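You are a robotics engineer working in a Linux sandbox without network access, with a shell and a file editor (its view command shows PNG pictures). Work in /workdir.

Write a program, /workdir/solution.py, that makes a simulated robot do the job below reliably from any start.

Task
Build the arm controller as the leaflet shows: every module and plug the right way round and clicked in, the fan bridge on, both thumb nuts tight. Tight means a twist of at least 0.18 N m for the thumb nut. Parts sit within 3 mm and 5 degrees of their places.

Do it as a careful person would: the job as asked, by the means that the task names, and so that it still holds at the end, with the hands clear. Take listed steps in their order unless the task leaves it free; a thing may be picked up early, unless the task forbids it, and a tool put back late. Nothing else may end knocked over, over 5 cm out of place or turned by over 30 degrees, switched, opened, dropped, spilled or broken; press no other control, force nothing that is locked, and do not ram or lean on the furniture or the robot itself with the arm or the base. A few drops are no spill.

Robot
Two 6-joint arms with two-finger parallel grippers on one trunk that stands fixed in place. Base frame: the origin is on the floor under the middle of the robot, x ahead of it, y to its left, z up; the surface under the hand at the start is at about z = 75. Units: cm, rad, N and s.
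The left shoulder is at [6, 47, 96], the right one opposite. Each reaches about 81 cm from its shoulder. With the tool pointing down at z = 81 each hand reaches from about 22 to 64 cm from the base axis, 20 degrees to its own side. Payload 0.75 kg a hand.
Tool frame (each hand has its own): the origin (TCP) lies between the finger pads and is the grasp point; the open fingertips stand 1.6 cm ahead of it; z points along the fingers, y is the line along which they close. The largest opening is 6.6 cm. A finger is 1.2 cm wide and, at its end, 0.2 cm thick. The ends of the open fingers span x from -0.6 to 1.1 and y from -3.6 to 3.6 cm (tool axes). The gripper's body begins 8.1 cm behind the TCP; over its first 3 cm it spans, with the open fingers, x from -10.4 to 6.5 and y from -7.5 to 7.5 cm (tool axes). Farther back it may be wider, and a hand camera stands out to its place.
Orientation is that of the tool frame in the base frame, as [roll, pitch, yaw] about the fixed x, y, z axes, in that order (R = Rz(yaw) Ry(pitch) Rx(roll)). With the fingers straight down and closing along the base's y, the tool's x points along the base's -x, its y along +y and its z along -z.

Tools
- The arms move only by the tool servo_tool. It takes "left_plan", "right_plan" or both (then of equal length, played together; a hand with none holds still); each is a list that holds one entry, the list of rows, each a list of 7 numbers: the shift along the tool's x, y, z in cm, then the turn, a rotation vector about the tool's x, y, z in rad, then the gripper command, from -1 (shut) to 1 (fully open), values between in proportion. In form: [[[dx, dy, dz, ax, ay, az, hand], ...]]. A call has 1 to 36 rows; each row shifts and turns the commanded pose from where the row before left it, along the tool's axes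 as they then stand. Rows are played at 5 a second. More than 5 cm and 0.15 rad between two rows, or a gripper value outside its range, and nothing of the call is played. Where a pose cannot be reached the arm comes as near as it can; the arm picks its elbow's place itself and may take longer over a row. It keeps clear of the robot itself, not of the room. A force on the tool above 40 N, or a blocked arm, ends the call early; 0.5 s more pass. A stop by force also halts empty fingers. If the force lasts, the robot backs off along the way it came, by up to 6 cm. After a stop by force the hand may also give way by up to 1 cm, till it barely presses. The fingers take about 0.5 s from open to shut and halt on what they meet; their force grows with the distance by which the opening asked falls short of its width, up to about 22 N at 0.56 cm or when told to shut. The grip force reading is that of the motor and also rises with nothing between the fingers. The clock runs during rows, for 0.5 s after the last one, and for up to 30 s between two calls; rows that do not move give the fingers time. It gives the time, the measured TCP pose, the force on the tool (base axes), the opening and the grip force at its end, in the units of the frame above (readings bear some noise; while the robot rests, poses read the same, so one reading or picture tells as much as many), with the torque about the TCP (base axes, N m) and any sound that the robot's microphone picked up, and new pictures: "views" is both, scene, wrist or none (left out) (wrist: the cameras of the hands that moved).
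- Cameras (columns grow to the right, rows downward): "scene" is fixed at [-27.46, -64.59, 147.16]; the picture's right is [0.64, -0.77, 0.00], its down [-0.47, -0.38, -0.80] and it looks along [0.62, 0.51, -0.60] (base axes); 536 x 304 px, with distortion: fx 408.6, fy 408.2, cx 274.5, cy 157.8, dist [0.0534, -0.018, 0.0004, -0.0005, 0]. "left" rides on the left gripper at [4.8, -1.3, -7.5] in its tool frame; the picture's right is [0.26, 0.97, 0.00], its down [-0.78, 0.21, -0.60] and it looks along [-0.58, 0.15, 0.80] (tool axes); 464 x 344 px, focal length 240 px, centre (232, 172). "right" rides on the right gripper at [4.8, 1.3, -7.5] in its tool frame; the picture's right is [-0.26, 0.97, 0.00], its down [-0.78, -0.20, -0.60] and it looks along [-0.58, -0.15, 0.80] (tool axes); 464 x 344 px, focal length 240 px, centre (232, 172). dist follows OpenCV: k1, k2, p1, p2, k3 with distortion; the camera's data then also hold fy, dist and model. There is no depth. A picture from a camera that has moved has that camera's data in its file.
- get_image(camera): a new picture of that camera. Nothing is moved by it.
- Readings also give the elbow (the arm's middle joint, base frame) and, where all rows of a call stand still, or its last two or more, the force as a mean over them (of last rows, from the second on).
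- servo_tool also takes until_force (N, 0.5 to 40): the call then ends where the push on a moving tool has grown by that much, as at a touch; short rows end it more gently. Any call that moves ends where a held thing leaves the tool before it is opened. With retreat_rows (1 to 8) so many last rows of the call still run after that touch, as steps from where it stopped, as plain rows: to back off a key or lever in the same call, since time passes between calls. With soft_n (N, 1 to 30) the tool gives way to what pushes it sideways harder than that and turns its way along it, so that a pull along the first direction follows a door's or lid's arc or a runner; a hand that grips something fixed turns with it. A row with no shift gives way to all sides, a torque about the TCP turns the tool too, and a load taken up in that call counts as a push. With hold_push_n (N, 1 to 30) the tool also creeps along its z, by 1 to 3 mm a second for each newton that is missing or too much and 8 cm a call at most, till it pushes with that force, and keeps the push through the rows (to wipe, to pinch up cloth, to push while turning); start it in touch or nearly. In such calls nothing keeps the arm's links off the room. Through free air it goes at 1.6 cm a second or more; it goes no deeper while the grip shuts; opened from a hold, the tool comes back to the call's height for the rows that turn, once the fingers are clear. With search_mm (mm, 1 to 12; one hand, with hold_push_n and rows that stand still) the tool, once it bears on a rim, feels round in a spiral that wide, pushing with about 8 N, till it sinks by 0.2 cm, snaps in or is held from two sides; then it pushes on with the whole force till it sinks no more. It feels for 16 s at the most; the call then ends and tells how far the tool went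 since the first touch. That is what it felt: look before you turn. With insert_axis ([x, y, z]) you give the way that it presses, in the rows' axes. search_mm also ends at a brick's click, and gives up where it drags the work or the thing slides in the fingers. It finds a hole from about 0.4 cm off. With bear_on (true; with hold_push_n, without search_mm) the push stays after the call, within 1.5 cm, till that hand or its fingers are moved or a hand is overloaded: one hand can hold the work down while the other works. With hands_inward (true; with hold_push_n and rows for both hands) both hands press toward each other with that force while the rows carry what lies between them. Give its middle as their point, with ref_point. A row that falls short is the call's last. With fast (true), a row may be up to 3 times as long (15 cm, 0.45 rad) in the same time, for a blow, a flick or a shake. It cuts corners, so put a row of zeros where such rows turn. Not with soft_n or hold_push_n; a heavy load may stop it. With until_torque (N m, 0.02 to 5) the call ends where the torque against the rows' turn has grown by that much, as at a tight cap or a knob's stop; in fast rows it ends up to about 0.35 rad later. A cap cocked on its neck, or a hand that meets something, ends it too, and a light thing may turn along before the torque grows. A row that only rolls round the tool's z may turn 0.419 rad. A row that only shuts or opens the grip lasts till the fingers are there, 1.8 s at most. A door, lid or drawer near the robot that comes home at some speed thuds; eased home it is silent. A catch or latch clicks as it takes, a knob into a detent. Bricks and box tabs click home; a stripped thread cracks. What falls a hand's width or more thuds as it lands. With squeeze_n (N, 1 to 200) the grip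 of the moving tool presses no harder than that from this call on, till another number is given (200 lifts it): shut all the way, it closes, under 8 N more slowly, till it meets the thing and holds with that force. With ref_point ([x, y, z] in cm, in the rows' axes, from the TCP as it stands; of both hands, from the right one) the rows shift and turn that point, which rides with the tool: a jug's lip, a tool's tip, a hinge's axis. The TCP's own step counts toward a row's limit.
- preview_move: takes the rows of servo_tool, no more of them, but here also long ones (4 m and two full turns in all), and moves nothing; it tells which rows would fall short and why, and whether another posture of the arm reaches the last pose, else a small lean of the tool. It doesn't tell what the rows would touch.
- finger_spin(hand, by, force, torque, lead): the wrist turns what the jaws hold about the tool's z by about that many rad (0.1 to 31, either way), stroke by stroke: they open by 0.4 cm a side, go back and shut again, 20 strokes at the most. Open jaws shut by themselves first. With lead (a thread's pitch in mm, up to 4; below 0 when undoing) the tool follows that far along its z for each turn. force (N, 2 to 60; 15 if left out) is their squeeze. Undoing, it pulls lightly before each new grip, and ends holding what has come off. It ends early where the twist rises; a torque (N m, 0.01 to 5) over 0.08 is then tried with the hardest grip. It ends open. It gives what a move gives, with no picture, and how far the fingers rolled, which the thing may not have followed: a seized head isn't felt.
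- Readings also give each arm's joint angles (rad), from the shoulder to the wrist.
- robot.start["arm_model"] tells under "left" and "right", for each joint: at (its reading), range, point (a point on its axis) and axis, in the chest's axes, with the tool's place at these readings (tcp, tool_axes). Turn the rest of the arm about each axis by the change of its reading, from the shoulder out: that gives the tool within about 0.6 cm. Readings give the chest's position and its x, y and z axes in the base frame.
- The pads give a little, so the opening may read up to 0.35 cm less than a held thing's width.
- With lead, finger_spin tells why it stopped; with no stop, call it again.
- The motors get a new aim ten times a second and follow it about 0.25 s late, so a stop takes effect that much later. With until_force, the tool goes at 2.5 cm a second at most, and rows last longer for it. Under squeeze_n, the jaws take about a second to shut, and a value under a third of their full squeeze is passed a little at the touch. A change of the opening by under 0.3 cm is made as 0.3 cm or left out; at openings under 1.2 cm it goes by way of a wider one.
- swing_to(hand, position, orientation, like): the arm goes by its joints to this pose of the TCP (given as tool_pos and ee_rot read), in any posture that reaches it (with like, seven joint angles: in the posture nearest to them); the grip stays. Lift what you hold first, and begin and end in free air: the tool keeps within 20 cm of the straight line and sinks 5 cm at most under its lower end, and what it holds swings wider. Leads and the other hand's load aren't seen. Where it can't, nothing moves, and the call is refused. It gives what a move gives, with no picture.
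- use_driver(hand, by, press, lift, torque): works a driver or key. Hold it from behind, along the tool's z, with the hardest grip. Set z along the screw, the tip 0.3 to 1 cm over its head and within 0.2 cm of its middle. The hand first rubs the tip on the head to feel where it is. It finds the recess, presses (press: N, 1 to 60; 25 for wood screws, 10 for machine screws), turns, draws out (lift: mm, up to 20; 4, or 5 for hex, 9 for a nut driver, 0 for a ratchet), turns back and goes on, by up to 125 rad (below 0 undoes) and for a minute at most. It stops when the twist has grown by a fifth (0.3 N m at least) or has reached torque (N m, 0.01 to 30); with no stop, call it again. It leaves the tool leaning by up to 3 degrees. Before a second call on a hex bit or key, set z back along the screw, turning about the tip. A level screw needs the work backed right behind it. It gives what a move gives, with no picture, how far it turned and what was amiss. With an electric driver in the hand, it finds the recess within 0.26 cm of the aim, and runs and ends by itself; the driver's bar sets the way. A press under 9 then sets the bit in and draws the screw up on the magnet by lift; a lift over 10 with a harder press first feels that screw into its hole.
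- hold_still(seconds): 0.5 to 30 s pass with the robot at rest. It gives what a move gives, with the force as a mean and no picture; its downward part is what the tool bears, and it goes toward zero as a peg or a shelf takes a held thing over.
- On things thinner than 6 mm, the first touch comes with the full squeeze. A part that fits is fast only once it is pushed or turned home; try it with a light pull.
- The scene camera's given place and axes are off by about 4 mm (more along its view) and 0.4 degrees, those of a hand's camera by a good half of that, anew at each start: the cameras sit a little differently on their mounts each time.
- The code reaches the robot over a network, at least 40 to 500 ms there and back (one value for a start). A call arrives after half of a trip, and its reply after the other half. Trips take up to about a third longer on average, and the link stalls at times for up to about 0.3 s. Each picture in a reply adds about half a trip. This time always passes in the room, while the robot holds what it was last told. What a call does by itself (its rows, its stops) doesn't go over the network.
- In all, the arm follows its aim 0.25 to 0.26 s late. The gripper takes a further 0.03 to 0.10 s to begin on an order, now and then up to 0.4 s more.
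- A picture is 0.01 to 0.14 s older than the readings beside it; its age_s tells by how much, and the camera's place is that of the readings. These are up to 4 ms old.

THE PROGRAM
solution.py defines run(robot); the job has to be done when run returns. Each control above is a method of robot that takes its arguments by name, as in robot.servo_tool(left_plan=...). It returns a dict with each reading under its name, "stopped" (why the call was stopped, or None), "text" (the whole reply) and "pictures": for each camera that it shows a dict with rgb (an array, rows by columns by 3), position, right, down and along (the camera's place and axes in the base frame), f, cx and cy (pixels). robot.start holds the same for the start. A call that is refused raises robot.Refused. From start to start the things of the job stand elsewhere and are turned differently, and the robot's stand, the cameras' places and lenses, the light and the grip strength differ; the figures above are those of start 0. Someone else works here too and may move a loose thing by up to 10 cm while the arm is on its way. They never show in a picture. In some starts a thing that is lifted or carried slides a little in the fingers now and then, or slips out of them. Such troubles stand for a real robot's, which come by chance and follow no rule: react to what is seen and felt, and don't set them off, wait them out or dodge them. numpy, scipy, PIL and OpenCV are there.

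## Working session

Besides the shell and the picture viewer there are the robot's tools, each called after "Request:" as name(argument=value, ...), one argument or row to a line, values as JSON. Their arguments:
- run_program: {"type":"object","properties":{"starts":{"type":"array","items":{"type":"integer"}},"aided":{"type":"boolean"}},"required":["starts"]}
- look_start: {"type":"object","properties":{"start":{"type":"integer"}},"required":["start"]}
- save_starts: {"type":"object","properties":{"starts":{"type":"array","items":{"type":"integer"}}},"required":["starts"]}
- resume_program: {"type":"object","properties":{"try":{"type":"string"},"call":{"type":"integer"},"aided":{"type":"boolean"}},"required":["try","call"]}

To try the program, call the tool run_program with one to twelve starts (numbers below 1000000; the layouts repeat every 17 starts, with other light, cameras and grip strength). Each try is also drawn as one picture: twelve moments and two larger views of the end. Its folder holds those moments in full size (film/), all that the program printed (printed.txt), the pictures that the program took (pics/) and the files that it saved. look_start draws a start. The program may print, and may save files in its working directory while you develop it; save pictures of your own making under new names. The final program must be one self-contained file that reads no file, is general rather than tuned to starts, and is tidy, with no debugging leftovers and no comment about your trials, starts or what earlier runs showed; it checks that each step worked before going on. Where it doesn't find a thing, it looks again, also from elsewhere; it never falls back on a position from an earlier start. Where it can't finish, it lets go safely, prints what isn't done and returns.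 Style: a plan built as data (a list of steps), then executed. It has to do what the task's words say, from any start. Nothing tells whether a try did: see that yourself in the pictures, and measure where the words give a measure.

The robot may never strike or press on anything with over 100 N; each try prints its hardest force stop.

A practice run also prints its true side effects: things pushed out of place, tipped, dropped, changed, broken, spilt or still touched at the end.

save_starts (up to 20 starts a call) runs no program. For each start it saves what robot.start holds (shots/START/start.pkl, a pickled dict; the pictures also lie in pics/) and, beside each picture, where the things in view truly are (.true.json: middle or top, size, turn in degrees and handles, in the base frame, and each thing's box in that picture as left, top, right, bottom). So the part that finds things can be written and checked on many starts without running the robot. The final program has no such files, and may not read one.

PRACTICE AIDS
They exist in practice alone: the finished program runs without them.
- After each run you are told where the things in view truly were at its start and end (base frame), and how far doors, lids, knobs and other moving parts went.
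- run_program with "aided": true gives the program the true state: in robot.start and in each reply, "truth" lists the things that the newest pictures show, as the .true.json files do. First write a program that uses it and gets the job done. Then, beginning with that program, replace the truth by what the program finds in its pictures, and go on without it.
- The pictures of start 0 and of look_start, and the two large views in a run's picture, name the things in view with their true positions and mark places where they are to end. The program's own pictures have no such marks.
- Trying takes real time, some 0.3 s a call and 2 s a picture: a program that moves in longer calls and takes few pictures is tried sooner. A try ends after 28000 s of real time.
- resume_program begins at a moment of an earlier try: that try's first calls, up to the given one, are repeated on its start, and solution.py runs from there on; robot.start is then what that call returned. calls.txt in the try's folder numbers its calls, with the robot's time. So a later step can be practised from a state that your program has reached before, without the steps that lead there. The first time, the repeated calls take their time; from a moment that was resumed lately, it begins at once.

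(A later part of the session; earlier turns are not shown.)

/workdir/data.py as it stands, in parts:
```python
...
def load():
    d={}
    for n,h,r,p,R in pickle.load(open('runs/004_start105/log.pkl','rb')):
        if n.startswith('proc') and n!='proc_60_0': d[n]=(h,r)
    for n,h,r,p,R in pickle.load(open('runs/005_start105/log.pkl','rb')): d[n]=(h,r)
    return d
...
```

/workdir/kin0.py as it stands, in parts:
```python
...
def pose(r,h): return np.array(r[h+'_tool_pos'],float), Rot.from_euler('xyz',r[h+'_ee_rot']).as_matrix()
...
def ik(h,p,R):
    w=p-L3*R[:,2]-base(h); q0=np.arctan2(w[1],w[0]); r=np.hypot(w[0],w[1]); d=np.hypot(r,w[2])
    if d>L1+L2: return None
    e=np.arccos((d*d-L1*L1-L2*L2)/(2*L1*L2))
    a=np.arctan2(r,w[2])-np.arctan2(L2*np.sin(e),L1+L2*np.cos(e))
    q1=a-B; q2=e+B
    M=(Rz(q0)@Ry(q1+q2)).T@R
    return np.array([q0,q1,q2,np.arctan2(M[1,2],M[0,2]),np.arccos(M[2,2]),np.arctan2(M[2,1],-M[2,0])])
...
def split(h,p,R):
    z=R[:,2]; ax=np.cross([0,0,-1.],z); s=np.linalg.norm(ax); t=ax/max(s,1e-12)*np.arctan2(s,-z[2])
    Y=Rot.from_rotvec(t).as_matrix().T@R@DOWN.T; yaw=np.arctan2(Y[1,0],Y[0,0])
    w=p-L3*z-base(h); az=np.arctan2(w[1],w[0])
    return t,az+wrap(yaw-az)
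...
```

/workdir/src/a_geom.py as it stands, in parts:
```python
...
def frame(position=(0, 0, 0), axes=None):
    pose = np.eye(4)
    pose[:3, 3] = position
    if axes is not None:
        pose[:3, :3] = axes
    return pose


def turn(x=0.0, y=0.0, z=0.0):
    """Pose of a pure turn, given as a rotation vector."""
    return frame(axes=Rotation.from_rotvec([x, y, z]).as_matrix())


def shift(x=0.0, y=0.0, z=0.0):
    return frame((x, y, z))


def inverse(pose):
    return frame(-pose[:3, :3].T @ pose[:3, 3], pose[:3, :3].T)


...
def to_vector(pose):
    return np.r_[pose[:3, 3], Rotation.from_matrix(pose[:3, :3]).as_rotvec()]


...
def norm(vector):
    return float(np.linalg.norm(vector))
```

```bash
cd /workdir && export OMP_NUM_THREADS=1 OPENBLAS_NUM_THREADS=1 && cat > t2.py <<'E'
import pickle,numpy as np
from kin0 import *
np.set_printoptions(precision=2,suppress=True,linewidth=200)
D=pickle.load(open('runs/005_start105/fric.pkl','rb'))
E_=[];T=[];Q=[]
for p,R,r in D:
    qc=ik('left',p,R); qm=ik('left',*pose(r,'left'))
    F=np.r_[r.get('left_mean force',r['left_ft_force']),r['left_ft_torque']]
    E_.append((qm-qc)*1000); T.append(F); Q.append(qc*1000)
E_=np.array(E_);T=np.array(T);Q=np.array(Q)
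for s in (slice(0,40),slice(40,80)):
  for j in range(6):
    A=np.c_[T[s],np.ones(40)]; c=np.linalg.lstsq(A,E_[s,j],rcond=None)[0]
    print(j,c,'res %.2f'%(A@c-E_[s,j]).std(),'std %.2f'%E_[s,j].std())
for i in range(1,80): print(i,[2,0,4][i%40%3],'dq',Q[i]-Q[i-1],'err',E_[i],'F',T[i])
E
python t2.py; cat bundle.log
```

```text
0 [ -1.36  -1.04  -0.56  -3.36  10.49 -14.34  -0.66] res 1.79 std 1.99
1 [  0.94  -2.35  -4.17 -20.94  15.96 -56.7    2.11] res 2.87 std 7.96
2 [-2.44  0.23 -2.75  5.61 12.03 -9.64 -0.3 ] res 4.58 std 6.97
3 [  2.39   1.69   0.84  24.22 -31.75 -20.61   2.36] res 2.36 std 3.70
4 [ 1.7   1.2   0.58 14.56  1.9  19.51  0.11] res 3.83 std 4.40
5 [ -2.38  -2.49  -1.09 -20.56  20.31 -39.76  -0.58] res 3.21 std 3.67
0 [ 0.1   0.06 -0.76 -8.21  6.45  9.08 -1.45] res 1.97 std 2.17
1 [ 0.1  -2.5  -3.99 -8.02 -8.26 -7.44 11.8 ] res 3.68 std 10.98
2 [ -1.52  -0.73  -2.22  12.21 -10.31  33.44 -11.31] res 7.20 std 8.26
3 [  0.35   0.54   0.91  45.63 -42.67  -3.78   3.8 ] res 2.64 std 4.08
4 [  0.07   0.28   1.19  10.45  19.42 -29.84   8.39] res 5.34 std 5.69
5 [  0.52   0.64  -0.59   0.93   1.95 -44.54  -1.36] res 3.04 std 3.27
1 0 dq [ 40.71  17.11  21.65  -9.35 -43.41  92.46] err [ -3.3   -5.14 -15.06   8.14   8.41 -11.31] F [1.3  0.   0.9  0.05 0.06 0.04]
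2 4 dq [-76.32 -48.84  97.68  -9.64 -61.03 -89.92] err [ -1.08  22.17 -12.22   5.78   8.34   2.5 ] F [ 3.36 -3.91 -0.79  0.13  0.03 -0.03]
3 2 dq [ 61.44  24.29 -79.58  14.64  74.88 -18.84] err [-0.46 -2.49  4.7  -3.32 -4.34  2.98] F [-2.61  2.85 -0.65 -0.11 -0.08 -0.04]
4 0 dq [ -9.19  34.17 -32.17   3.62  -9.89  69.18] err [ 1.42 -7.16  8.86 -3.24 -0.28 -4.84] F [-3.2   3.3  -0.2   0.04  0.13  0.06]
5 4 dq [ -45.69  -48.81   56.15   20.96  -19.88 -105.54] err [ 1.01 18.44 -4.98  1.08  1.93  1.84] F [ 3.42 -4.01 -0.93  0.05  0.1   0.  ]
6 2 dq [ 13.51  32.81 -84.34 -14.46 115.87 -12.43] err [-1.67 -7.7   8.85  4.84 -6.6  -0.01] F [-2.54  2.95 -0.28 -0.08 -0.1  -0.02]
7 0 dq [  9.53  -4.74  27.18  90.3  -76.41  34.76] err [-2.92 -1.72 -8.71 -6.87  6.73  2.28] F [ 0.7  -0.8   1.4   0.04  0.1   0.04]
8 4 dq [ 46.81  -1.07  -4.1  -72.53   5.65 107.92] err [-3.36 -0.5  -0.01  4.88 -5.1   0.06] F [ 0.83 -1.22  0.3   0.   -0.08  0.01]
9 2 dq [-36.56 -49.74  75.79 -68.73 -29.5  -76.02] err [-2.64 13.    4.39  6.39 -5.68  2.17] F [ 3.46 -3.86 -0.64  0.11  0.08 -0.01]
10 0 dq [-14.45  29.62 -50.23  50.86   4.48  -5.17] err [  2.27 -11.43  11.76  -2.52  -2.1   -0.33] F [-3.5   3.1  -0.3  -0.06 -0.03  0.01]
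11 4 dq [19.81  6.34  2.11  5.37  0.48 35.54] err [ -2.91 -11.02   8.56   0.59  -3.18  -6.64] F [-2.05  2.19  0.31  0.02  0.03  0.04]
12 2 dq [-10.63   8.67 -26.56  -3.86  25.14 -18.26] err [  1.2  -11.52  16.18   4.45 -10.43   5.19] F [-3.17  3.43 -0.08 -0.05 -0.1  -0.02]
13 0 dq [ 14.03 -26.85  59.99 -14.18 -50.16  12.62] err [-4.42 15.9  -2.7   6.28  2.33 -5.01] F [ 4.7  -3.1  -1.4   0.11  0.04 -0.01]
14 4 dq [-21.42  13.08 -24.7   18.81  35.17 -49.22] err [ 0.21  1.5  12.53  0.53 -7.68  4.96] F [-0.54  1.2  -1.23 -0.06 -0.02  0.03]
15 2 dq [  8.11  -3.3   16.21   3.57 -25.38  27.69] err [-1.29  4.17 -3.22 -2.28  5.   -1.41] F [ 1.18 -1.64  1.02  0.02  0.13  0.05]
16 0 dq [ -8.92  19.15 -20.27   1.73  -1.02  -2.68] err [ 3.1  -8.61 10.27 -1.62  1.5   0.7 ] F [-3.3   2.8  -0.2   0.09  0.09  0.04]
17 4 dq [  1.47  -4.   -17.89 -12.92  28.04   5.57] err [-0.37 -4.15  6.99  3.47 -3.06 -4.55] F [-2.69  2.86 -0.26 -0.08 -0.12 -0.03]
18 2 dq [ -4.27 -21.33  49.46   1.8  -35.92 -19.58] err [ 1.24 17.29 -6.73  2.27  0.58  3.05] F [ 2.96 -3.13 -0.42  0.07  0.12 -0.03]
19 0 dq [  2.91  18.26 -50.53  15.09  33.07  -9.46] err [-3.01 -1.95  4.77  1.19 -1.95  2.49] F [-1.6   2.6   0.7  -0.12 -0.04 -0.01]
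20 4 dq [ 10.7   -6.63  25.6  -18.49 -23.43  30.6 ] err [ -2.02   6.34 -10.81   8.31   5.81  -3.8 ] F [ 1.19 -1.6   0.86  0.12  0.04 -0.01]
21 2 dq [-4.75  0.39  1.74  0.29  2.66 -6.26] err [ 1.86  5.45 -3.36  8.   -2.71  1.56] F [ 2.19 -2.4   0.9   0.13  0.02 -0.03]
22 0 dq [  0.86  -1.55   0.42   9.06  -2.57 -10.1 ] err [ 1.34  6.62 -4.25  3.5   3.66  1.95] F [-0.5   1.   -0.6  -0.09 -0.03  0.  ]
23 4 dq [-2.64 -5.62  7.53 -4.88 -1.35  1.52] err [ 3.64 12.46 -6.99  6.03  2.1   1.03] F [ 2.85 -2.7  -0.18  0.05  0.   -0.02]
24 2 dq [  2.51  14.81 -15.13  -1.38   4.91   4.94] err [ 0.48 -2.74  6.54  5.87 -2.27 -3.92] F [-0.94  1.56 -0.32  0.01 -0.09  0.01]
25 0 dq [ 1.67 -8.65  9.81 -4.67 -9.5   5.  ] err [-0.7   5.55 -3.08  9.03  5.95 -7.81] F [ 0.7   0.4  -0.4  -0.04 -0.12 -0.04]
26 4 dq [-1.27  3.1  -3.67  4.61  2.25  3.42] err [-0.6   2.24  0.92  3.69  2.84 -4.9 ] F [-1.09  1.1  -0.42  0.03 -0.02 -0.03]
27 2 dq [ 0.23 -6.65 -0.49 -4.32  5.2  -6.2 ] err [-1.16  9.06  0.41  6.43 -0.14  1.63] F [-0.96  1.14 -1.07 -0.04 -0.15 -0.03]
28 0 dq [ 2.43  4.66 -4.59  7.22  2.57 -0.84] err [-3.59  3.99  4.56  1.55 -2.53  1.52] F [-0.8   1.3  -1.7  -0.11 -0.08  0.04]
29 4 dq [ 0.55  6.79 -1.43 -9.45  0.04  0.97] err [-3.47 -2.52  5.17  8.69 -4.17 -1.84] F [ 0.63 -0.65  0.18  0.09  0.04 -0.04]
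30 2 dq [-4.34 -4.84  1.13  6.04  0.8  -2.86] err [ 0.71  2.4   3.54  2.65 -4.55  0.86] F [-0.51  0.45 -0.57 -0.03 -0.12 -0.04]
31 0 dq [ 3.64 -3.01  5.22 -4.5  -2.66  5.95] err [-2.76  5.48 -2.15  7.15 -1.49 -4.92] F [ 0.3  -0.6   0.2  -0.02 -0.07 -0.02]
32 4 dq [-0.65  3.67 -4.62  1.87  1.04 -5.11] err [-2.27  1.9   1.98  5.28 -2.11 -0.97] F [-0.85  0.62 -0.4   0.02 -0.06 -0.04]
33 2 dq [-1.34 -0.83  2.01  1.31  0.87  2.07] err [-0.6   2.45 -0.32  3.12  1.11 -3.54] F [-1.33  1.11 -0.69 -0.05 -0.1  -0.03]
34 0 dq [-0.81  1.59 -4.02  2.42  1.86 -0.61] err [-0.29 -0.03  4.38  0.7  -0.54 -3.42] F [-1.3   1.5  -1.5  -0.04 -0.13 -0.01]
35 4 dq [ 1.99 -3.88  7.85 -0.7  -5.32 -1.  ] err [-2.27  4.14 -4.29  1.4   5.32 -2.42] F [-0.89  1.15 -0.32  0.03 -0.04 -0.01]
36 2 dq [-1.06  0.97 -1.37 -3.27 -2.99 -4.06] err [ 0.1   3.43 -3.7   0.85  6.65  4.69] F [ 0.53 -0.32 -0.04  0.13  0.03 -0.02]
37 0 dq [-1.21 -1.63  1.89  3.96  0.78  0.14] err [ 0.65  4.81 -5.93  0.09  0.85  2.4 ] F [ 2.2  -3.    0.7   0.04  0.09  0.01]
38 4 dq [-2.3   3.3  -4.83  2.59  3.47  1.58] err [ 2.15  2.31 -1.99  2.12 -1.04 -2.89] F [-0.32  0.33 -0.22 -0.09  0.    0.03]
39 2 dq [ 3.24  1.18  0.09 -9.55  0.54  6.25] err [-1.05  0.75 -1.13  0.64  0.37 -1.4 ] F [-0.66  0.42 -0.49 -0.06 -0.1   0.  ]
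40 2 dq [ -26.72  491.01 -885.46   55.22  354.86  -16.22] err [ 2.11 -1.54 -1.85 -4.84  6.25 -1.87] F [-4.24  4.85 -0.65 -0.14 -0.05  0.01]
41 0 dq [  30.33 -126.49  271.83  -45.54 -114.17   57.74] err [ -2.64  28.2  -18.66  10.49  10.06  -7.52] F [ 5.7  -5.8  -0.1   0.1   0.04  0.01]
42 4 dq [ -18.15  228.56 -465.4   -17.62  262.62  -90.8 ] err [  1.24   7.37 -26.11   3.77  19.45   6.52] F [-5.5   5.88 -0.95 -0.1  -0.07 -0.01]
43 2 dq [  23.81 -211.83  448.29  -21.4  -237.99   75.84] err [-4.7  24.46 -3.73  7.17  1.35 -3.4 ] F [ 5.53 -5.74 -0.46  0.12  0.07  0.01]
44 0 dq [  -1.95   77.28 -145.2   -20.53   64.29  -12.06] err [-2.37 -2.37 -1.86  6.2   2.63 -1.89] F [-4.5   5.6  -0.4  -0.06 -0.09  0.  ]
45 4 dq [  26.55  120.73 -223.41   32.59  113.21   61.78] err [ -2.54   3.75 -14.33   2.67   7.53  -5.78] F [-5.75  5.78 -0.7  -0.14  0.    0.04]
46 2 dq [ -65.77  -92.8   192.85   26.95 -145.24 -162.2 ] err [ -2.75  34.   -21.97  -1.23  14.43   3.35] F [ 6.56 -7.5  -0.69  0.05  0.05  0.  ]
47 0 dq [ 18.79  14.3   29.19 -55.65 -23.23  71.61] err [ -2.52  17.76 -18.27   8.09   9.64  -8.25] F [ 4.8  -4.6  -0.1   0.08  0.04  0.03]
48 4 dq [-20.9  -70.29  71.65  86.52   1.41  20.98] err [ 1.36 25.06 -5.72 -4.48  2.43 -4.5 ] F [ 5.81 -6.13 -0.68  0.    0.08  0.  ]
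49 2 dq [  10.91   39.42 -102.31  -47.87  111.07  -42.91] err [-3.84  0.26 -6.25  7.59  6.72  2.64] F [-4.71  5.16 -0.31 -0.05 -0.09 -0.01]
50 0 dq [  7.52   3.97 -23.69  14.83 -33.51  56.01] err [-2.6  -0.29 -5.87 -1.26 15.78 -1.41] F [-4.6   4.2  -0.6   0.04  0.11  0.01]
51 4 dq [ -7.41   1.17   2.86  -7.06  -3.61 -50.75] err [  2.05   2.14 -11.13   4.94  13.23   4.44] F [-3.98  4.71 -0.14  0.12  0.05 -0.02]
52 2 dq [  4.7   27.82 -61.95  -2.91  39.36   7.05] err [-2.99 -0.59 -3.27  8.48  5.02 -2.99] F [-5.61  5.97 -0.71 -0.05 -0.06  0.  ]
53 0 dq [ -2.64 -39.62  81.1    1.98 -34.78   5.25] err [ 0.19 27.53 -8.61  4.84  3.08 -4.14] F [ 5.8  -7.5   1.2   0.09  0.01 -0.01]
54 4 dq [  2.82  16.6  -31.76   4.68   2.25   0.56] err [-2.73  8.15 -1.06  0.38  1.66 -3.09] F [-3.06  3.44 -1.37 -0.1  -0.08 -0.02]
55 2 dq [ -8.34   6.88 -15.14   1.92   5.81  -9.98] err [  2.33   4.78 -14.54  -0.7   13.08   3.55] F [-5.31  5.86 -0.91 -0.1  -0.07  0.02]
56 0 dq [  3.99  11.36 -26.76  -6.49  29.88  19.64] err [-1.95 -3.44 -0.01  6.38  1.63 -4.41] F [-6.2   6.   -0.8  -0.05 -0.13 -0.04]
57 4 dq [  7.76 -11.99  36.87   4.56 -32.95   4.73] err [-4.59  9.38 -7.06  2.61  3.23 -0.07] F [ 2.7  -3.17  0.93  0.05  0.1  -0.02]
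58 2 dq [  4.88  -6.01  24.14  -7.7  -23.4  -30.62] err [-5.91 14.31 -9.45  8.02  5.19  1.09] F [ 1.97 -2.37  0.27 -0.04 -0.09 -0.02]
59 0 dq [-11.41  10.85 -31.96  22.87  26.78   5.94] err [ 4.01  3.78 10.26 -3.57 -7.75 -3.16] F [-4.    4.3  -1.6  -0.12 -0.03  0.06]
60 4 dq [  1.43 -34.03  56.73 -17.99 -24.86   6.24] err [  0.54  36.7  -29.86   7.45  17.57  -4.83] F [ 5.84 -6.34 -0.16  0.07  0.    0.  ]
61 2 dq [ -2.83  15.4  -23.     4.42   6.25  -7.34] err [  1.23  21.5  -16.03   2.63  12.5    2.34] F [-1.2   1.13 -1.09 -0.07  0.02 -0.02]
62 0 dq [ 1.78 -4.09  8.75  4.13 -3.19  6.39] err [  0.06  25.72 -20.68  -1.47  11.45  -2.26] F [ 5.9  -6.2   1.1   0.04  0.09  0.01]
63 4 dq [ 1.24  1.99 -3.73 -6.05  4.54  4.77] err [ -1.59  23.8  -14.03   5.27   6.07  -3.49] F [ 4.59 -5.13 -0.05  0.05 -0.01 -0.05]
64 2 dq [-3.43  3.84 -7.55  0.21  4.66 -6.45] err [ 1.08 19.11 -5.88  5.04  1.67  2.2 ] F [ 0.97 -1.   -1.1  -0.03 -0.12 -0.02]
65 0 dq [ 0.93  0.83 -4.13  3.27 -1.07  0.56] err [  0.03  17.08 -11.25   1.13  11.28   1.58] F [-0.8  -0.3  -1.   -0.03  0.   -0.03]
66 4 dq [  0.7    9.26 -19.24  -1.11  13.37  -2.8 ] err [-0.79  7.13  6.93  4.48 -3.79  4.07] F [-2.69  3.   -1.54 -0.06 -0.02  0.01]
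67 2 dq [  0.15 -20.31  43.68  -0.61 -20.12  -1.46] err [ -1.34  27.68 -16.27   3.76  10.43   1.33] F [ 5.22 -5.43  0.    0.03 -0.04  0.03]
68 0 dq [ 1.75 -2.43 -0.12 -7.73 -9.9   1.76] err [ -2.7   30.45 -16.92   6.82  12.8   -0.92] F [ 6.4  -6.2  -0.1   0.13  0.02  0.01]
69 4 dq [-4.08  3.14 -4.24 10.15  5.16 -3.77] err [ 0.98 25.3  -9.6  -2.55  4.47  2.36] F [ 6.67 -6.97 -0.3   0.06  0.1  -0.01]
70 2 dq [ 0.63 -2.58  1.52  0.03  0.89  3.84] err [  0.47  27.31 -11.07  -2.57   4.1   -1.36] F [ 4.2  -4.69 -1.03 -0.08  0.   -0.01]
71 0 dq [-0.4   3.17 -5.9  -0.86  2.22  0.79] err [ 1.01 25.09 -8.29 -1.71  4.05 -2.01] F [-0.6   0.2  -2.6  -0.08 -0.03  0.02]
72 4 dq [  2.42  10.48 -17.52  -1.75  14.02  -0.97] err [-0.76 14.57 -4.11 -0.58  1.26 -0.37] F [-0.25  0.55 -1.14 -0.03  0.   -0.01]
73 2 dq [-2.64 -1.96  2.16  3.67 -2.06 -2.86] err [ 1.88 16.4  -7.02 -4.25  4.21  2.49] F [-0.48  1.07 -1.54 -0.13 -0.04 -0.02]
74 0 dq [ 2.81 -3.9   9.44 -2.66 -7.89  4.65] err [ -1.45  18.68 -14.1   -0.12  10.    -2.8 ] F [-0.6   1.1  -0.4  -0.07  0.03 -0.02]
75 4 dq [-0.27  0.04 -2.39 -2.14  2.4   0.25] err [ -1.31  18.88 -13.49   2.02   9.14  -2.18] F [-1.11  1.06 -1.45 -0.1   0.01 -0.01]
76 2 dq [ 0.58 -3.87  8.79 -2.54 -5.21 -0.77] err [ -1.76  23.05 -23.5    4.56  15.28  -1.27] F [ 3.6  -3.66  0.07 -0.02  0.02 -0.02]
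77 0 dq [-1.11  1.41 -4.56  2.79  4.88 -0.54] err [ -0.77  21.21 -18.47   1.77  10.37  -0.87] F [ 3.7  -3.9  -0.8  -0.01  0.07 -0.02]
78 4 dq [-1.39  6.69 -6.53  2.75  1.22  0.48] err [  0.62  14.47 -12.19  -0.97   9.44  -1.35] F [ 0.87 -1.11 -0.28 -0.02  0.04  0.01]
79 2 dq [ 3.5   0.28 -4.05 -6.    6.83  2.86] err [-1.89 12.84 -8.92  4.22  8.24 -1.95] F [-2.37  2.62 -1.52 -0.07 -0.1   0.  ]
0 1.2109073 0.024441166359472737 0.0026445727407755017
```

```bash
cd /workdir && export OMP_NUM_THREADS=1 OPENBLAS_NUM_THREADS=1 && python - <<'E'
import pickle,numpy as np,os
np.set_printoptions(precision=3,suppress=True,linewidth=200)
for s in sorted(map(int,os.listdir('shots'))):
    r=pickle.load(open(f'shots/{s}/start.pkl','rb'))
    print(s,r['chest position'],r['left_tool_pos'],r['right_tool_pos'],r['left_ee_rot'],r['right_ee_rot'],r['arm_model']['left']['joints'][0]['point'] if 'joints' in r['arm_model']['left'] else '', r['pictures']['left']['f'],r['pictures']['right']['f'])
print(r['arm_model']['left']); print(list(r)); print({k:v for k,v in r['pictures']['left'].items() if k!='rgb'})
E
cat bundle.log
```

```text
0 [-0.01, -0.01, 95.99] [39.37, 13.47, 96.86] [33.44, -10.91, 99.87] [3.129, -0.012, 3.136] [-3.131, -0.012, -3.138]  239.7 239.7
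1 [0.01, 0.0, 95.99] [36.08, 21.03, 101.89] [27.96, -6.86, 104.57] [3.129, -0.011, 3.138] [-3.128, -0.009, -3.136]  239.7 239.7
2 [0.01, -0.02, 95.98] [31.16, 16.66, 108.57] [32.97, -12.29, 102.56] [3.131, -0.012, 3.14] [-3.131, -0.01, -3.138]  239.7 239.7
3 [-0.01, 0.01, 96.01] [27.09, 10.14, 108.5] [37.16, -18.96, 101.7] [3.128, -0.007, 3.137] [-3.133, -0.01, -3.138]  239.7 239.7
4 [0.01, 0.0, 95.99] [37.35, 18.62, 100.41] [34.43, -7.24, 99.42] [3.131, -0.012, 3.138] [-3.126, -0.011, -3.136]  239.7 239.7
5 [0.01, 0.02, 95.99] [35.04, 22.73, 107.7] [34.62, -6.22, 96.84] [3.133, -0.013, 3.14] [-3.128, -0.01, -3.138]  239.7 239.7
6 [0.0, 0.0, 96.01] [37.04, 38.92, 106.84] [28.66, 2.4, 96.74] [3.138, -0.012, 3.14] [-3.124, -0.009, -3.136]  239.7 239.7
7 [-0.01, -0.0, 96.01] [33.73, 24.71, 109.17] [34.77, -5.8, 100.32] [3.131, -0.012, 3.138] [-3.128, -0.009, 3.138]  239.7 239.7
8 [-0.01, 0.01, 95.97] [30.37, 18.2, 107.33] [27.39, -9.14, 108.56] [3.13, -0.009, 3.14] [-3.126, -0.007, -3.136]  239.7 239.7
9 [0.01, -0.01, 96.02] [34.58, 23.52, 106.66] [33.99, -9.21, 101.85] [3.13, -0.01, 3.14] [-3.128, -0.008, -3.138]  239.7 239.7
10 [0.02, 0.01, 96.0] [39.76, 37.51, 105.0] [35.18, -2.08, 99.76] [3.138, -0.014, -3.142] [-3.128, -0.01, -3.134]  239.7 239.7
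11 [0.01, -0.01, 96.01] [37.33, 24.82, 99.65] [33.16, -11.94, 102.47] [3.135, -0.01, 3.14] [-3.13, -0.009, -3.138]  239.7 239.7
12 [0.0, 0.0, 96.0] [37.88, 17.4, 99.81] [33.85, -9.8, 102.86] [3.131, -0.012, 3.138] [-3.128, -0.01, -3.138]  239.7 239.7
13 [-0.0, 0.01, 96.0] [33.91, 24.4, 109.57] [28.53, -4.1, 104.71] [3.135, -0.013, 3.138] [-3.128, -0.01, -3.138]  239.7 239.7
14 [0.0, 0.01, 96.01] [35.43, 41.15, 101.34] [35.16, 1.18, 96.67] [3.138, -0.014, 3.141] [-3.126, -0.01, -3.136]  239.7 239.7
15 [0.01, -0.01, 96.0] [39.74, 28.36, 102.95] [27.4, -8.72, 96.91] [3.133, -0.014, 3.138] [-3.131, -0.009, -3.138]  239.7 239.7
16 [0.02, -0.02, 96.0] [32.19, 14.52, 105.55] [32.7, -13.18, 102.42] [3.129, -0.011, 3.138] [-3.127, -0.01, -3.138]  239.7 239.7
20 [-0.01, -0.01, 96.0] [36.47, 20.37, 104.34] [32.44, -13.84, 105.46] [3.131, -0.011, 3.138] [-3.129, -0.011, -3.138]  239.7 239.7
37 [0.01, -0.0, 96.0] [32.44, 13.97, 100.26] [32.3, -14.24, 103.82] [3.13, -0.009, 3.138] [-3.133, -0.009, -3.136]  239.7 239.7
54 [0.01, -0.0, 95.99] [36.67, 19.96, 103.15] [27.69, -7.98, 105.0] [3.131, -0.01, 3.138] [-3.13, -0.007, -3.138]  239.7 239.7
71 [0.0, 0.03, 96.0] [30.89, 17.22, 106.23] [26.88, -10.51, 107.93] [3.129, -0.009, 3.138] [-3.129, -0.007, -3.138]  239.7 239.7
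88 [-0.01, -0.0, 96.0] [36.16, 20.94, 104.76] [27.69, -8.06, 108.19] [3.131, -0.01, 3.138] [-3.129, -0.007, -3.136]  239.7 239.7
105 [-0.01, 0.02, 96.0] [36.59, 20.14, 103.87] [32.32, -14.16, 106.36] [3.131, -0.011, 3.138] [-3.135, -0.009, -3.136]  239.7 239.7
122 [-0.0, 0.01, 95.99] [36.16, 20.89, 101.39] [32.98, -12.43, 99.94] [3.133, -0.009, 3.138] [-3.129, -0.011, -3.138]  239.7 239.7
139 [0.02, -0.0, 96.0] [36.5, 20.27, 100.2] [33.31, -11.49, 99.11] [3.131, -0.01, 3.138] [-3.13, -0.009, -3.138]  239.7 239.7
{'at': [0.72012, 0.17837, 0.0, 1.53572, -0.00017, 1.44251, 0.71593], 'range': [[-3.05433, 3.05433], [-1.81514, 1.22173], [0.0, 0.0], [0.03491, 3.10669], [-3.05433, 3.05433], [-1.8326, 2.19911], [-3.05433, 3.05433]], 'point': [[6.0, 47.0, -4.8], [6.0, 47.0, 0.0], [6.0, 47.0, 0.0], [14.41, 39.63, 28.47], [29.29, 26.57, 25.61], [36.73, 20.05, 24.18], [36.61, 20.15, 13.71]], 'axis': [[0.0, 0.0, -1.0], [0.6594, 0.7518, 0.0], [0.0, 0.0, 0.0], [0.6594, 0.7518, 0.0], [-0.7441, 0.6527, 0.1429], [0.6594, 0.7518, 0.0001], [0.0113, -0.01, 0.9999]], 'slides': [False, False, False, False, False, False, False], 'tcp': [36.51, 20.25, 4.21], 'tool_axes': [[-0.9999, 0.0033, 0.0105], [0.0034, 0.9999, 0.01], [-0.0105, 0.01, -0.9999]]}
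['stopped', 'text', 'time_s', 'left_tool_pos', 'left_ee_rot', 'left_ft_force', 'left_ft_torque', 'left_width', 'left_grasp_force', 'left_joint angles', 'left_elbow', 'right_tool_pos', 'right_ee_rot', 'right_ft_force', 'right_ft_torque', 'right_width', 'right_grasp_force', 'right_joint angles', 'right_elbow', 'chest position', 'chest axes', 'pictures', 'arm_model']
{'position': array([ 31.8 ,  18.86, 107.78]), 'right': array([-0.252,  0.968,  0.012]), 'down': array([0.783, 0.196, 0.59 ]), 'along': array([ 0.569,  0.158, -0.807]), 'f': 239.7, 'cx': 232.0, 'cy': 172.0, 'age_s': 0.05}
0 1.2109073 0.024441166359472737 0.0026445727407755017
1 1.202893 0.02228636201106313 0.002436179313188652
2 1.1954757 0.025324447449602848 0.0023005026552830963
```

```bash
cd /workdir && export OMP_NUM_THREADS=1 OPENBLAS_NUM_THREADS=1 && cat > src/e_kin.py <<'E'


# ---------------------------------------------------------------- arm geometry

SHOULDER = {'left': np.array([6.0, 47.0, 96.0]), 'right': np.array([6.0, -47.0, 96.0])}
UPPER_ARM, FOREARM, HAND, ELBOW_SET = np.hypot(30.0, 6.0), 30.0, 19.97, np.arctan2(6.0, 30.0)
POINTING_DOWN = turn(y=np.pi)


def about_y(angle):
    c, s = np.cos(angle), np.sin(angle)
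    return np.array([[c, 0, s], [0, 1, 0], [-s, 0, c]])


def about_z(angle):
    c, s = np.cos(angle), np.sin(angle)
    return np.array([[c, -s, 0], [s, c, 0], [0, 0, 1]])


def tool_pose(hand, q):
    upper, fore = q[1] + ELBOW_SET, q[1] + q[2]
    wrist = [UPPER_ARM * np.sin(upper) + FOREARM * np.sin(fore), 0, UPPER_ARM * np.cos(upper) + FOREARM * np.cos(fore)]
    axes = about_z(q[0]) @ about_y(fore) @ about_z(q[3]) @ about_y(q[4]) @ about_z(q[5])
    return frame(SHOULDER[hand] + about_z(q[0]) @ wrist + HAND * axes[:, 2], axes)


def joint_angles(hand, pose):
    """The six angles for a tool pose; beyond its reach, the arm is stretched toward it."""
    x, y, z = pose[:3, 3] - HAND * pose[:3, 2] - SHOULDER[hand]
    cosine = (x * x + y * y + z * z - UPPER_ARM ** 2 - FOREARM ** 2) / (2 * UPPER_ARM * FOREARM)
    bend, waist = np.arccos(np.clip(cosine, -1, 1)), np.arctan2(y, x)
    upper = np.arctan2(np.hypot(x, y), z) - np.arctan2(FOREARM * np.sin(bend), UPPER_ARM + FOREARM * np.cos(bend))
    m = (about_z(waist) @ about_y(upper + bend)).T @ pose[:3, :3]
    return np.array([waist, upper - ELBOW_SET, bend + ELBOW_SET, np.arctan2(m[1, 2], m[0, 2]),
                     np.arccos(np.clip(m[2, 2], -1, 1)), np.arctan2(m[2, 1], -m[2, 0])])


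def path_rows(hand, start, goal, stride):
    """Rows of servo_tool, less the gripper's value, for a straight path; the tool turns as the joints lead it."""
    q0, q1 = joint_angles(hand, start), joint_angles(hand, goal)
    count = max(1, int(np.ceil(norm(goal[:3, 3] - start[:3, 3]) / stride)))
    while True:
        poses = [frame(start[:3, 3] + k * (goal[:3, 3] - start[:3, 3]), tool_pose(hand, q0 + k * (q1 - q0))[:3, :3])
                 for k in np.linspace(0, 1, count + 1)]
        rows = np.array([to_vector(inverse(a) @ b) for a, b in zip(poses, poses[1:])])
        largest = np.linalg.norm(rows[:, 3:], axis=1).max()
        if largest < 0.13:
            return rows
        count = int(count * largest / 0.13) + 1
E
cat > lib.py <<'E'
import glob
for _f in sorted(glob.glob('/workdir/src/[a-y]_*.py')): exec(compile(open(_f).read(),_f,'exec'))
np.set_printoptions(precision=2,suppress=True,linewidth=200)
E
cat > solution.py <<'E'
import sys,pickle; sys.path.insert(0,'/workdir')
from lib import *
def read(r,h): return frame(r[h+'_tool_pos'],Rotation.from_euler('xyz',r[h+'_ee_rot']).as_matrix())
def extra(r): return [l for l in r['text'].split('\n') if not l.startswith(('left_','right_','chest','time')) and 'joints allow' not in l]
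def run(robot):
    h='left'; st={'r':robot.start}; log=[]
    def send(goal,stride=3,still=1,tag=''):
        a=read(st['r'],h)
        rows=[[*map(float,x),1.0] for x in path_rows(h,a,goal,stride)]+[[0,0,0,0,0,0,1.0]]*still
        st['r']=robot.servo_tool(**{h+'_plan':[rows]}); b=read(st['r'],h)
        if extra(st['r']) or st['r']['stopped']: print(extra(st['r']),st['r']['stopped'])
        log.append((tag,h,a,goal,b,st['r'][h+'_joint angles'],st['r'][h+'_ft_force'])); return b
    rng=np.random.default_rng(1)
    send(frame((36,16,100))@POINTING_DOWN)
    for c in ([36,16,90],[44,8,90]):
      for comp in (0,0.6,1.0):
        for trial in range(5):
            goal=shift(*(c+rng.normal(size=3)*[1,1,0]))@turn(z=rng.normal()*0.2)@POINTING_DOWN
            send(shift(z=7)@goal); now=send(shift(z=2)@goal)
            B=np.array([2.8,11,8,5,5,4])/1000
            play=np.zeros(6)
            a,g,b=log[-1][2:5]
            play=np.clip(joint_angles(h,g)-joint_angles(h,b)+np.clip(joint_angles(h,log[-2][3])-joint_angles(h,log[-2][4]),-B,B),-B,B)
            errs=[]
            for dz in (1.0,0.3,0,0,0):
                qn=joint_angles(h,now); dq=joint_angles(h,shift(z=dz)@goal)-qn
                cmd=dq+comp*np.clip(abs(dq)/(0.25*B),0,1)*(B*np.sign(dq)-play)
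                now=send(tool_pose(h,qn+cmd),1.0,tag=(comp,dz))
                play=np.clip(play+cmd-(joint_angles(h,now)-qn),-B,B)
                errs.append(now[:3,3]-goal[:3,3]-[0,0,dz])
            print(comp,*[np.round(e*10,1) for e in errs])
    # waist and wrist steps of growing size
    now=send(frame((36,16,92))@POINTING_DOWN)
    for j in (0,3,4):
        for d in [1]*8+[-1]*12+[1]*8:
            q=joint_angles(h,now); dq=np.zeros(6); dq[j]=d*(0.001 if j==0 else 0.002)
            now=send(tool_pose(h,q+dq),tag=('step',j)); print(j,d,(joint_angles(h,now)-q)*1000)
    for i in range(6):
        q=joint_angles(h,now); now=send(now); print('zero',(joint_angles(h,now)-q)*1000)
    for i in range(4):
        q=joint_angles(h,now); st['r']=robot.hold_still(seconds=2); now=read(st['r'],h); print('hold',(joint_angles(h,now)-q)*1000)
    pickle.dump(log,open('log.pkl','wb'))
E
```

```text
(no output)
```

Request:
run_program(
  starts=[105],
)

```text
start 105: the program ran to its end; ended at 407 s after 306 calls; force stops 0; side effects: none; picture: runs/006_start105/film.png
truly, at the start (base frame, cm): fan bridge middle [43.2, 5.0, 76.2], turned -90.0 degrees; processor module middle [41.5, 23.0, 76.3], turned -90.0 degrees; regulator module middle [42.5, -9.0, 76.4], turned -90.0 degrees; relay middle [42.5, -16.0, 76.6], turned -90.0 degrees; driver module middle [35.0, 18.5, 76.5], turned -90.0 degrees; driver module middle [35.0, 25.5, 76.5], turned -90.0 degrees; driver module middle [28.5, 18.5, 76.5], turned -90.0 degrees; terminal plug middle [28.0, -8.5, 76.5], turned -90.0 degrees; terminal plug middle [28.0, -15.5, 76.5], turned -90.0 degrees; thumb nut middle [35.2, -8.5, 76.1], turned -90.0 degrees; thumb nut middle [35.2, -15.5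, 76.1], turned -90.0 degrees; controller board middle [32.7, 5.0, 78.4], turned -90.0 degrees; antistatic work tray middle [35.5, 5.0, 75.5], turned -90.0 degrees; motor power cord middle [56.3, 24.2, 75.8]; barrel power plug middle [57.0, 4.7, 76.1], turned -124.0 degrees; controller leaflet middle [43.9, -44.9, 88.3], turned -99.0 degrees
truly, at the end (base frame, cm): fan bridge middle [43.2, 5.0, 76.2], turned -90.0 degrees; processor module middle [41.5, 23.0, 76.3], turned -90.0 degrees; regulator module middle [42.5, -9.0, 76.4], turned -90.0 degrees; relay middle [42.5, -16.0, 76.6], turned -90.0 degrees; driver module middle [35.0, 18.5, 76.5], turned -90.0 degrees; driver module middle [35.0, 25.5, 76.5], turned -90.0 degrees; driver module middle [28.5, 18.5, 76.5], turned -90.0 degrees; terminal plug middle [28.0, -8.5, 76.5], turned -90.0 degrees; terminal plug middle [28.0, -15.5, 76.5], turned -90.0 degrees; thumb nut middle [35.2, -8.5, 76.1], turned -90.0 degrees; thumb nut middle [35.2, -15.5, 76.1], turned -90.0 degrees; controller board middle [32.7, 5.0, 78.4], turned -90.0 degrees; antistatic work tray middle [35.5, 5.0, 75.5], turned -90.0 degrees; motor power cord middle [56.3, 24.2, 75.8]; barrel power plug middle [57.0, 4.7, 76.1], turned -124.0 degrees; barrel power jack middle [59.6, 2.9, 76.0], turned -124.0 degrees
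0.09 -0.48  0.75 -0.3   1.22]
3 1 [ 0.16 -0.34  0.16 -0.    0.18  0.16]
3 1 [ 0.16 -0.22  0.34 -0.   -0.12  0.16]
3 1 [ 0.83  0.22 -0.31 12.87  0.92 -3.95]
3 1 [ 0.49 -1.21  1.51 -0.74 -2.43  0.75]
3 -1 [-0.   -0.44  0.67  0.   -0.23 -0.  ]
3 -1 [-0.49  0.54 -1.19 -0.76  1.36 -0.21]
3 -1 [0. 0. 0. 0. 0. 0.]
3 -1 [ 0.66 -1.    1.18 -1.53 -1.62  2.4 ]
3 -1 [-0.17 -0.33  0.15  0.    0.18 -0.17]
3 -1 [-1.97  0.34 -0.87  0.01  0.54 -0.97]
3 -1 [ -1.02   0.88  -1.37 -10.54   1.81  -2.46]
3 -1 [0. 0. 0. 0. 0. 0.]
3 -1 [ 0.17  0.1  -0.51 -0.    0.41  0.17]
3 -1 [ 0.64 -1.75  2.71 -1.49 -3.8   1.2 ]
3 -1 [-0.17 -0.33  0.15  0.    0.18 -0.17]
3 -1 [-0.35  0.64 -1.7   0.83  1.76 -4.65]
3 1 [-0.17 -0.33  0.15  0.    0.18 -0.17]
3 1 [0. 0. 0. 0. 0. 0.]
3 1 [-0.17 -0.22  0.33  0.   -0.11 -0.17]
3 1 [ 0.17  0.1  -0.51 -0.    0.41  0.17]
3 1 [ 0.16 -0.22  0.34 -0.   -0.12  0.16]
3 1 [-0.   -0.44  0.67 -0.   -0.23 -0.  ]
3 1 [ 0.51  0.22 -0.33  0.73 -0.58  2.26]
3 1 [ 2.33 -1.1   2.39  2.17 -1.97  5.57]
4 1 [-0.49  0.66 -1.02  1.51  1.79 -1.04]
4 1 [ 0.16 -0.34  0.16 -0.    0.18  0.16]
4 1 [0. 0. 0. 0. 0. 0.]
4 1 [-0.   -0.44  0.67  0.   -0.23 -0.  ]
4 1 [-0.15 -0.12 -0.88  3.02  1.02 -0.04]
4 1 [-0.06 -0.28  0.69  0.76 13.16 -1.55]
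4 1 [-0.16 -0.01 -0.7  -0.    0.71 -0.16]
4 1 [0. 0. 0. 0. 0. 0.]
4 -1 [ 0.   -0.11 -0.18 -0.    0.3   0.  ]
4 -1 [ 0.   -0.11 -0.18 -0.    0.3   0.  ]
4 -1 [ 0.17  0.54 -1.18 -0.    0.64  0.17]
4 -1 [-0.98  0.43 -2.08 -0.75  0.94 -0.72]
4 -1 [ 0.87 -1.27  3.02  1.42 -6.11  0.37]
4 -1 [-0.16  0.11 -0.52  0.    0.41 -0.16]
4 -1 [ 0.    0.32 -0.85 -0.    0.52  0.01]
4 -1 [ -0.69   0.06   0.03  -2.82 -12.84  -1.63]
4 -1 [-0.17 -0.22  0.33  0.   -0.11 -0.17]
4 -1 [0. 0. 0. 0. 0. 0.]
4 -1 [ 0.68 -0.12 -0.16  0.71 -0.43  2.43]
4 -1 [-0.33  0.34 -0.84  0.79 -1.61 -0.59]
4 1 [0. 0. 0. 0. 0. 0.]
4 1 [ 0.33 -0.32  0.87 -0.74 -2.68  0.61]
4 1 [-0.    0.11  0.18 -0.77  0.41  0.27]
4 1 [ 0.16 -0.22  0.34 -0.   -0.12  0.16]
4 1 [0. 0. 0. 0. 0. 0.]
4 1 [-0.65  0.16 -1.1   1.4  12.27 -1.23]
4 1 [ 0.   -0.11 -0.18 -0.    0.3   0.  ]
4 1 [-0.01 -0.11 -0.19  0.03  0.31 -2.02]
zero [0. 0. 0. 0. 0. 0.]
zero [ 0.17  0.33 -0.15 -0.77  0.52  0.43]
zero [ 0.16 -0.22  0.34 -0.   -0.12  0.16]
zero [-0.17 -0.22  0.33  0.   -0.11 -0.17]
zero [0. 0. 0. 0. 0. 0.]
zero [-0.   -0.44  0.67  0.   -0.23 -0.  ]
hold [-0.17 -0.22  0.33  0.   -0.11 -0.17]
hold [ 0.16 -0.22  0.34 -0.   -0.12  0.16]
hold [-0.16  0.11 -0.52  0.    0.41 -0.16]
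hold [ 0.17  0.1  -0.51 -0.    0.41  0.17]
```

```bash
cd /workdir && head -64 runs/006_start105/printed.txt; tail -3 runs/006_start105/calls.txt; cat bundle.log
```

```text
0 [-0.9 -0.1  0.1] [ 0.2  0.1 -1.3] [-0.2  0.2 -0.3] [-1.7  1.7 -3.4] [-0.4  0.5 -1.6]
0 [ 0.6  0.6 -1.5] [1.3 0.3 1. ] [0.7 0.6 0.2] [ 0.1  0.3 -0.7] [-0.1  0.1 -2.4]
0 [-0.1 -0.3  0.6] [-1.1 -1.1 -0.9] [0.6 0.6 0.6] [ 0.8  1.  -0.7] [-0.   0.4 -1.7]
0 [ 0.3 -1.4  0.3] [ 0.2 -0.2  1. ] [-0.   0.3 -0.2] [ 0.3  1.9 -2.8] [ 0.3  1.9 -2.8]
0 [ 0.6 -0.2  2. ] [ 0.3  1.7 -0.2] [ 0.1  1.  -0.5] [-0.2  1.1 -2.2] [-1.   0.8 -1.9]
0.6 [-1.2  0.7  0.6] [-0.8  0.5 -1.5] [ 0.2  0.8 -2.2] [-0.3  0.9 -2.1] [-1.5 -0.  -2.1]
0.6 [ 0.7 -0.7 -0.1] [ 0.  -0.3 -0.9] [-0.7 -1.2 -0.9] [-0.4  1.7 -1.6] [ 1.2  0.4 -0.6]
0.6 [-0.4  0.2  0. ] [-0.  -0.4  0.1] [-0.2 -0.4 -0.6] [-0.2  0.  -0.8] [-0.2  0.7 -2.1]
0.6 [-0.5  1.1 -0.2] [-0.2  1.  -1.8] [-1.9  0.6 -2.6] [-0.6 -0.7 -1.8] [ 0.1  0.3 -2.7]
0.6 [-1.1 -0.3 -1.6] [-0.4  1.  -1.4] [ 0.6 -0.1 -0.3] [-0.1 -0.9 -0.6] [ 0.2 -0.1 -1. ]
1.0 [0.2 1.4 0.1] [ 0.5  2.2 -2.7] [-0.7 -0.5 -1.8] [-1.   1.1 -1.5] [-0.3 -0.3 -1.2]
1.0 [ 1.8  1.2 -0.9] [-1.  -0.1 -1.7] [-1.6 -0.3 -1.4] [ 1.5 -0.7 -0.6] [-1.7  0.  -1.8]
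1.0 [ 0.2  0.4 -0.9] [-0.4  0.7 -1. ] [ 0.4 -0.8 -1.6] [ 0.9  1.2 -0.4] [ 0.6 -1.3 -0.5]
1.0 [-0.6  0.  -3.5] [-0.8  0.6 -4.5] [ 0.2  0.3 -1.5] [ 0.3 -0.9 -1.2] [-0.4  0.7 -1.5]
1.0 [-1.2  1.  -1.6] [-1.1  2.4 -2.5] [-0.3  1.2 -2.6] [-0.  -0.9 -2.7] [-2.1  0.5 -0.9]
0 [-1.2 -1.  -2.3] [-1.3 -0.2 -0.6] [-0.3  0.8 -1.1] [ 0.9 -0.3 -4.2] [ 0.1  1.  -3.9]
0 [-1.   1.2 -4.3] [-1.   0.6  1.2] [ 0.5 -1.9  3.2] [-0.5 -1.  -0.2] [-1.  -0.5 -2.4]
0 [-1.  -1.  -1.6] [-1.  -0.9  3.7] [-0.1 -1.6  3.9] [-0.6  0.5  3.2] [0.8 1.1 0.6]
0 [-0.5  0.9 -1.5] [0.3 0.8 4.9] [0.8 0.2 1.4] [-0.7  1.2 -3.5] [-0.9  0.4 -3. ]
0 [ 0.3  1.1 -4.2] [-0.3  0.9 -1.6] [-0.3  0.6 -0.7] [-0.   0.6 -0.6] [-0.   0.6 -0.4]
0.6 [-0.8  0.1 -4.4] [-0.3  2.   0.6] [ 0.7 -0.   3.5] [0.4 0.2 1.8] [-1.7  0.1  0.4]
0.6 [-0.8 -0.9  1.5] [ 1.4  0.8 -0.3] [0.3 1.  1.7] [-0.7 -0.1  2.1] [-0.7 -0.2  2.2]
0.6 [-1.3  1.1 -5.7] [-0.9 -0.4 -1. ] [ 0.   1.6 -1.6] [-0.5  1.  -1.4] [-0.9  0.3  0.4]
0.6 [ 1.  -2.   5.8] [0.2 1.3 1.1] [0.5 0.9 0.1] [-1.1 -0.4 -1.1] [-1.3 -0.7 -0.4]
0.6 [ 0.5 -0.6  2.4] [-0.5  0.3  1.3] [-0.3 -0.5  3.1] [ 0.1 -1.2 -0.2] [-0.   0.5  1. ]
1.0 [-0.6  0.3 -2.8] [ 0.9  2.4 -0.7] [-0.3 -0.5  2.1] [ 1.2 -0.7  1.5] [ 0.6 -1.2  0.2]
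1.0 [-0.1 -1.3 -1. ] [-0.3 -1.2 -0.5] [-0.4 -0.7 -0.9] [ 0.  2. -5.] [-1.1  0.3 -2.7]
1.0 [ 0.2 -0.3 -1.9] [ 0.1  0.9 -3.3] [-0.7 -0.1  0.9] [ 0.4 -1.   1.3] [ 1.  -1.1  2.7]
1.0 [-0.5  0.4 -0.5] [-0.3 -0.   1.1] [ 0.4 -0.   1.2] [-0.1  0.7 -0.9] [ 0.3  0.3 -0.8]
1.0 [-0.8 -0.1 -0.1] [-0.4 -1.1  2.8] [-0.2  0.1  0.6] [-0.4  0.1 -2.1] [-0.3 -1.2  0.1]
0 1 [ 0.79 -1.67  2.22 -1.48 -2.    1.32]
0 1 [ 0.16 -0.22  0.34 -0.   -0.12  0.16]
0 1 [ 2.28 -1.36  2.09 -0.01 -0.72  3.28]
0 1 [ 0.16 -0.34  0.16 -0.    0.17  0.16]
0 1 [-0.67 -0.97  1.14  1.54 -1.56 -1.21]
0 1 [ 2.46  0.38 -1.3  -0.01  0.92  2.46]
0 1 [ 0.   -0.23 -0.35  0.    0.59 -0.  ]
0 1 [ 3.43 -0.59  1.26 -1.51 -2.11  3.97]
0 -1 [-0.   -0.55  0.5   0.    0.06 -0.  ]
0 -1 [-0.17 -0.65  1.    0.77 -1.05 -0.44]
0 -1 [ 0.   -0.12 -0.18  0.    0.29 -0.  ]
0 -1 [-0.17 -0.45 -0.02  0.    0.47 -0.17]
0 -1 [-0.98 -0.1  -0.2  -0.01  0.3   1.02]
0 -1 [-0.99 -0.54  0.48  0.02  0.06 -3.  ]
0 -1 [-0.16 -0.21  0.33 -0.01 -0.11  1.84]
0 -1 [-0.83 -0.33  0.14  0.02  0.18 -2.83]
0 -1 [-0.99 -0.86  1.32  0.01 -0.46 -0.99]
0 -1 [ 0.19  0.04  0.68 -3.81 -4.27  9.74]
0 -1 [ 0.   -0.12 -0.18  0.    0.29 -0.  ]
0 -1 [-0.18 -1.96  3.02  0.02 -3.89 -0.16]
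0 1 [-0.17 -0.33  0.15  0.    0.18 -0.17]
0 1 [ 0.   -0.12 -0.18  0.    0.29 -0.  ]
0 1 [-0.    0.74 -1.51  1.53  2.19 -2.56]
0 1 [-0.33 -0.66  0.31  1.52 -1.04  0.14]
0 1 [ 0.83  0.52 -1.17 -1.54  2.05  1.36]
0 1 [-0.66 -1.09  0.97  1.54 -1.28 -1.2 ]
0 1 [ 0.   -0.23 -0.36  0.    0.59 -0.  ]
0 1 [-0.49  0.55 -1.2   0.01  0.65 -0.49]
3 1 [ 0.   -0.12 -0.18  0.    0.29 -0.  ]
3 1 [ 2.61 -1.47  1.9  -0.01 -0.42  0.61]
3 1 [ 0.16 -0.34  0.16 -0.    0.18  0.16]
3 1 [ 1.48  0.09 -0.48  0.75 -0.3   1.22]
3 1 [ 0.16 -0.34  0.16 -0.    0.18  0.16]
3 1 [ 0.16 -0.22  0.34 -0.   -0.12  0.16]
304 400.9 s hold_still
305 403.6 s hold_still
306 406.4 s hold_still
0 1.2109073 0.024441166359472737 0.0026445727407755017
1 1.202893 0.02228636201106313 0.002436179313188652
2 1.1954757 0.025324447449602848 0.0023005026552830963
3 1.188981 0.03059323329056025 0.002301463871618938
4 1.1835794 0.0357137538385468 0.002258479712804078
5 1.1785915 0.04183800356159403 0.0020852328087019724
6 1.1740146 0.0787835706460273 0.002577262964067411
7 1.1704242 0.030757013111028318 0.001953779000999136
board zb=1.113 zp=1.671 zs=2.083? px=11.043 py=17.380? t=0.135 sx=5.094 sy=8.129 sr=0.242 studx=0.830 study=7.835 hexr=0.568 zh=4.585 studr=0.268 proc_x=2.625 proc_y=3.624 proc_a=2.146 proc_b=4.978 reg_x=2.631 reg_y=-2.210 reg_a=1.960 reg_b=3.154 relay_x=3.641 relay_y=-6.625 relay_a=1.348 relay_b=1.720 drv_x=-2.504 drv_y0=5.440 drv_y1=1.715 drv_y2=-2.000 drv_a=1.944 drv_b=1.555 p1_x=-4.304 p1_y=-6.216 p2_x=-0.796 p2_y=-5.628 p_a=1.142 p_b=2.047
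proc fa=1.486? fb=4.856? zf=0.893? zp=0.934? sy=-0.190 sa=1.984 sb=2.375 zt=1.881 ux=-0.002 uy=-2.086 ua=0.863 ub=0.736 zu=1.280 cx=0.294 cy=1.803 ca=0.762 cb=0.767 zc=1.134 kx=-0.708 ky=1.899 ka=0.349 kb=0.488 zk=1.200 a=2.427 b=5.186
reg fa=1.535 fb=2.908 zf=0.850? zp=0.894? iy=0.703 ia=1.284 ib=1.315 zi=1.825 cx=0.493 cy=-0.894 cr=0.397 zc=1.906 a=2.246 b=3.402
relay fa=1.032 fb=1.373 zf=0.742 a=1.566 b=1.965 zt=2.347
drv fa=1.507 fb=1.399 zf=0.887 zp=0.949 hx=0.306 ha=1.384 hb=1.380 zh=1.238 zt=2.203 ft=0.128 cx=-0.730 cy=0.404 ca=0.283 cb=0.374 zc=1.139 px=-0.754 py=-0.398 pr=0.212 zq=1.159 a=2.207 b=1.819
plug fa=0.889 fb=1.753 zf=0.757 a=1.362 b=2.156 zt=2.200 sx=0.210 sp=0.499 sr=0.185 hz0=1.091 hz1=1.514 hw=0.293
nut r=1.301 z0=0.434 zt=1.354 hr=0.335 cr=0.792?
bridge a=4.393 b=18.001 zp=0.355 hy=7.841 hr=0.373 fa=3.970 fb=3.936 zt=1.560 bev=0.194 hub=0.711 rr=1.866
tray a=20.870 b=49.869 t=0.319 zr=0.576
```

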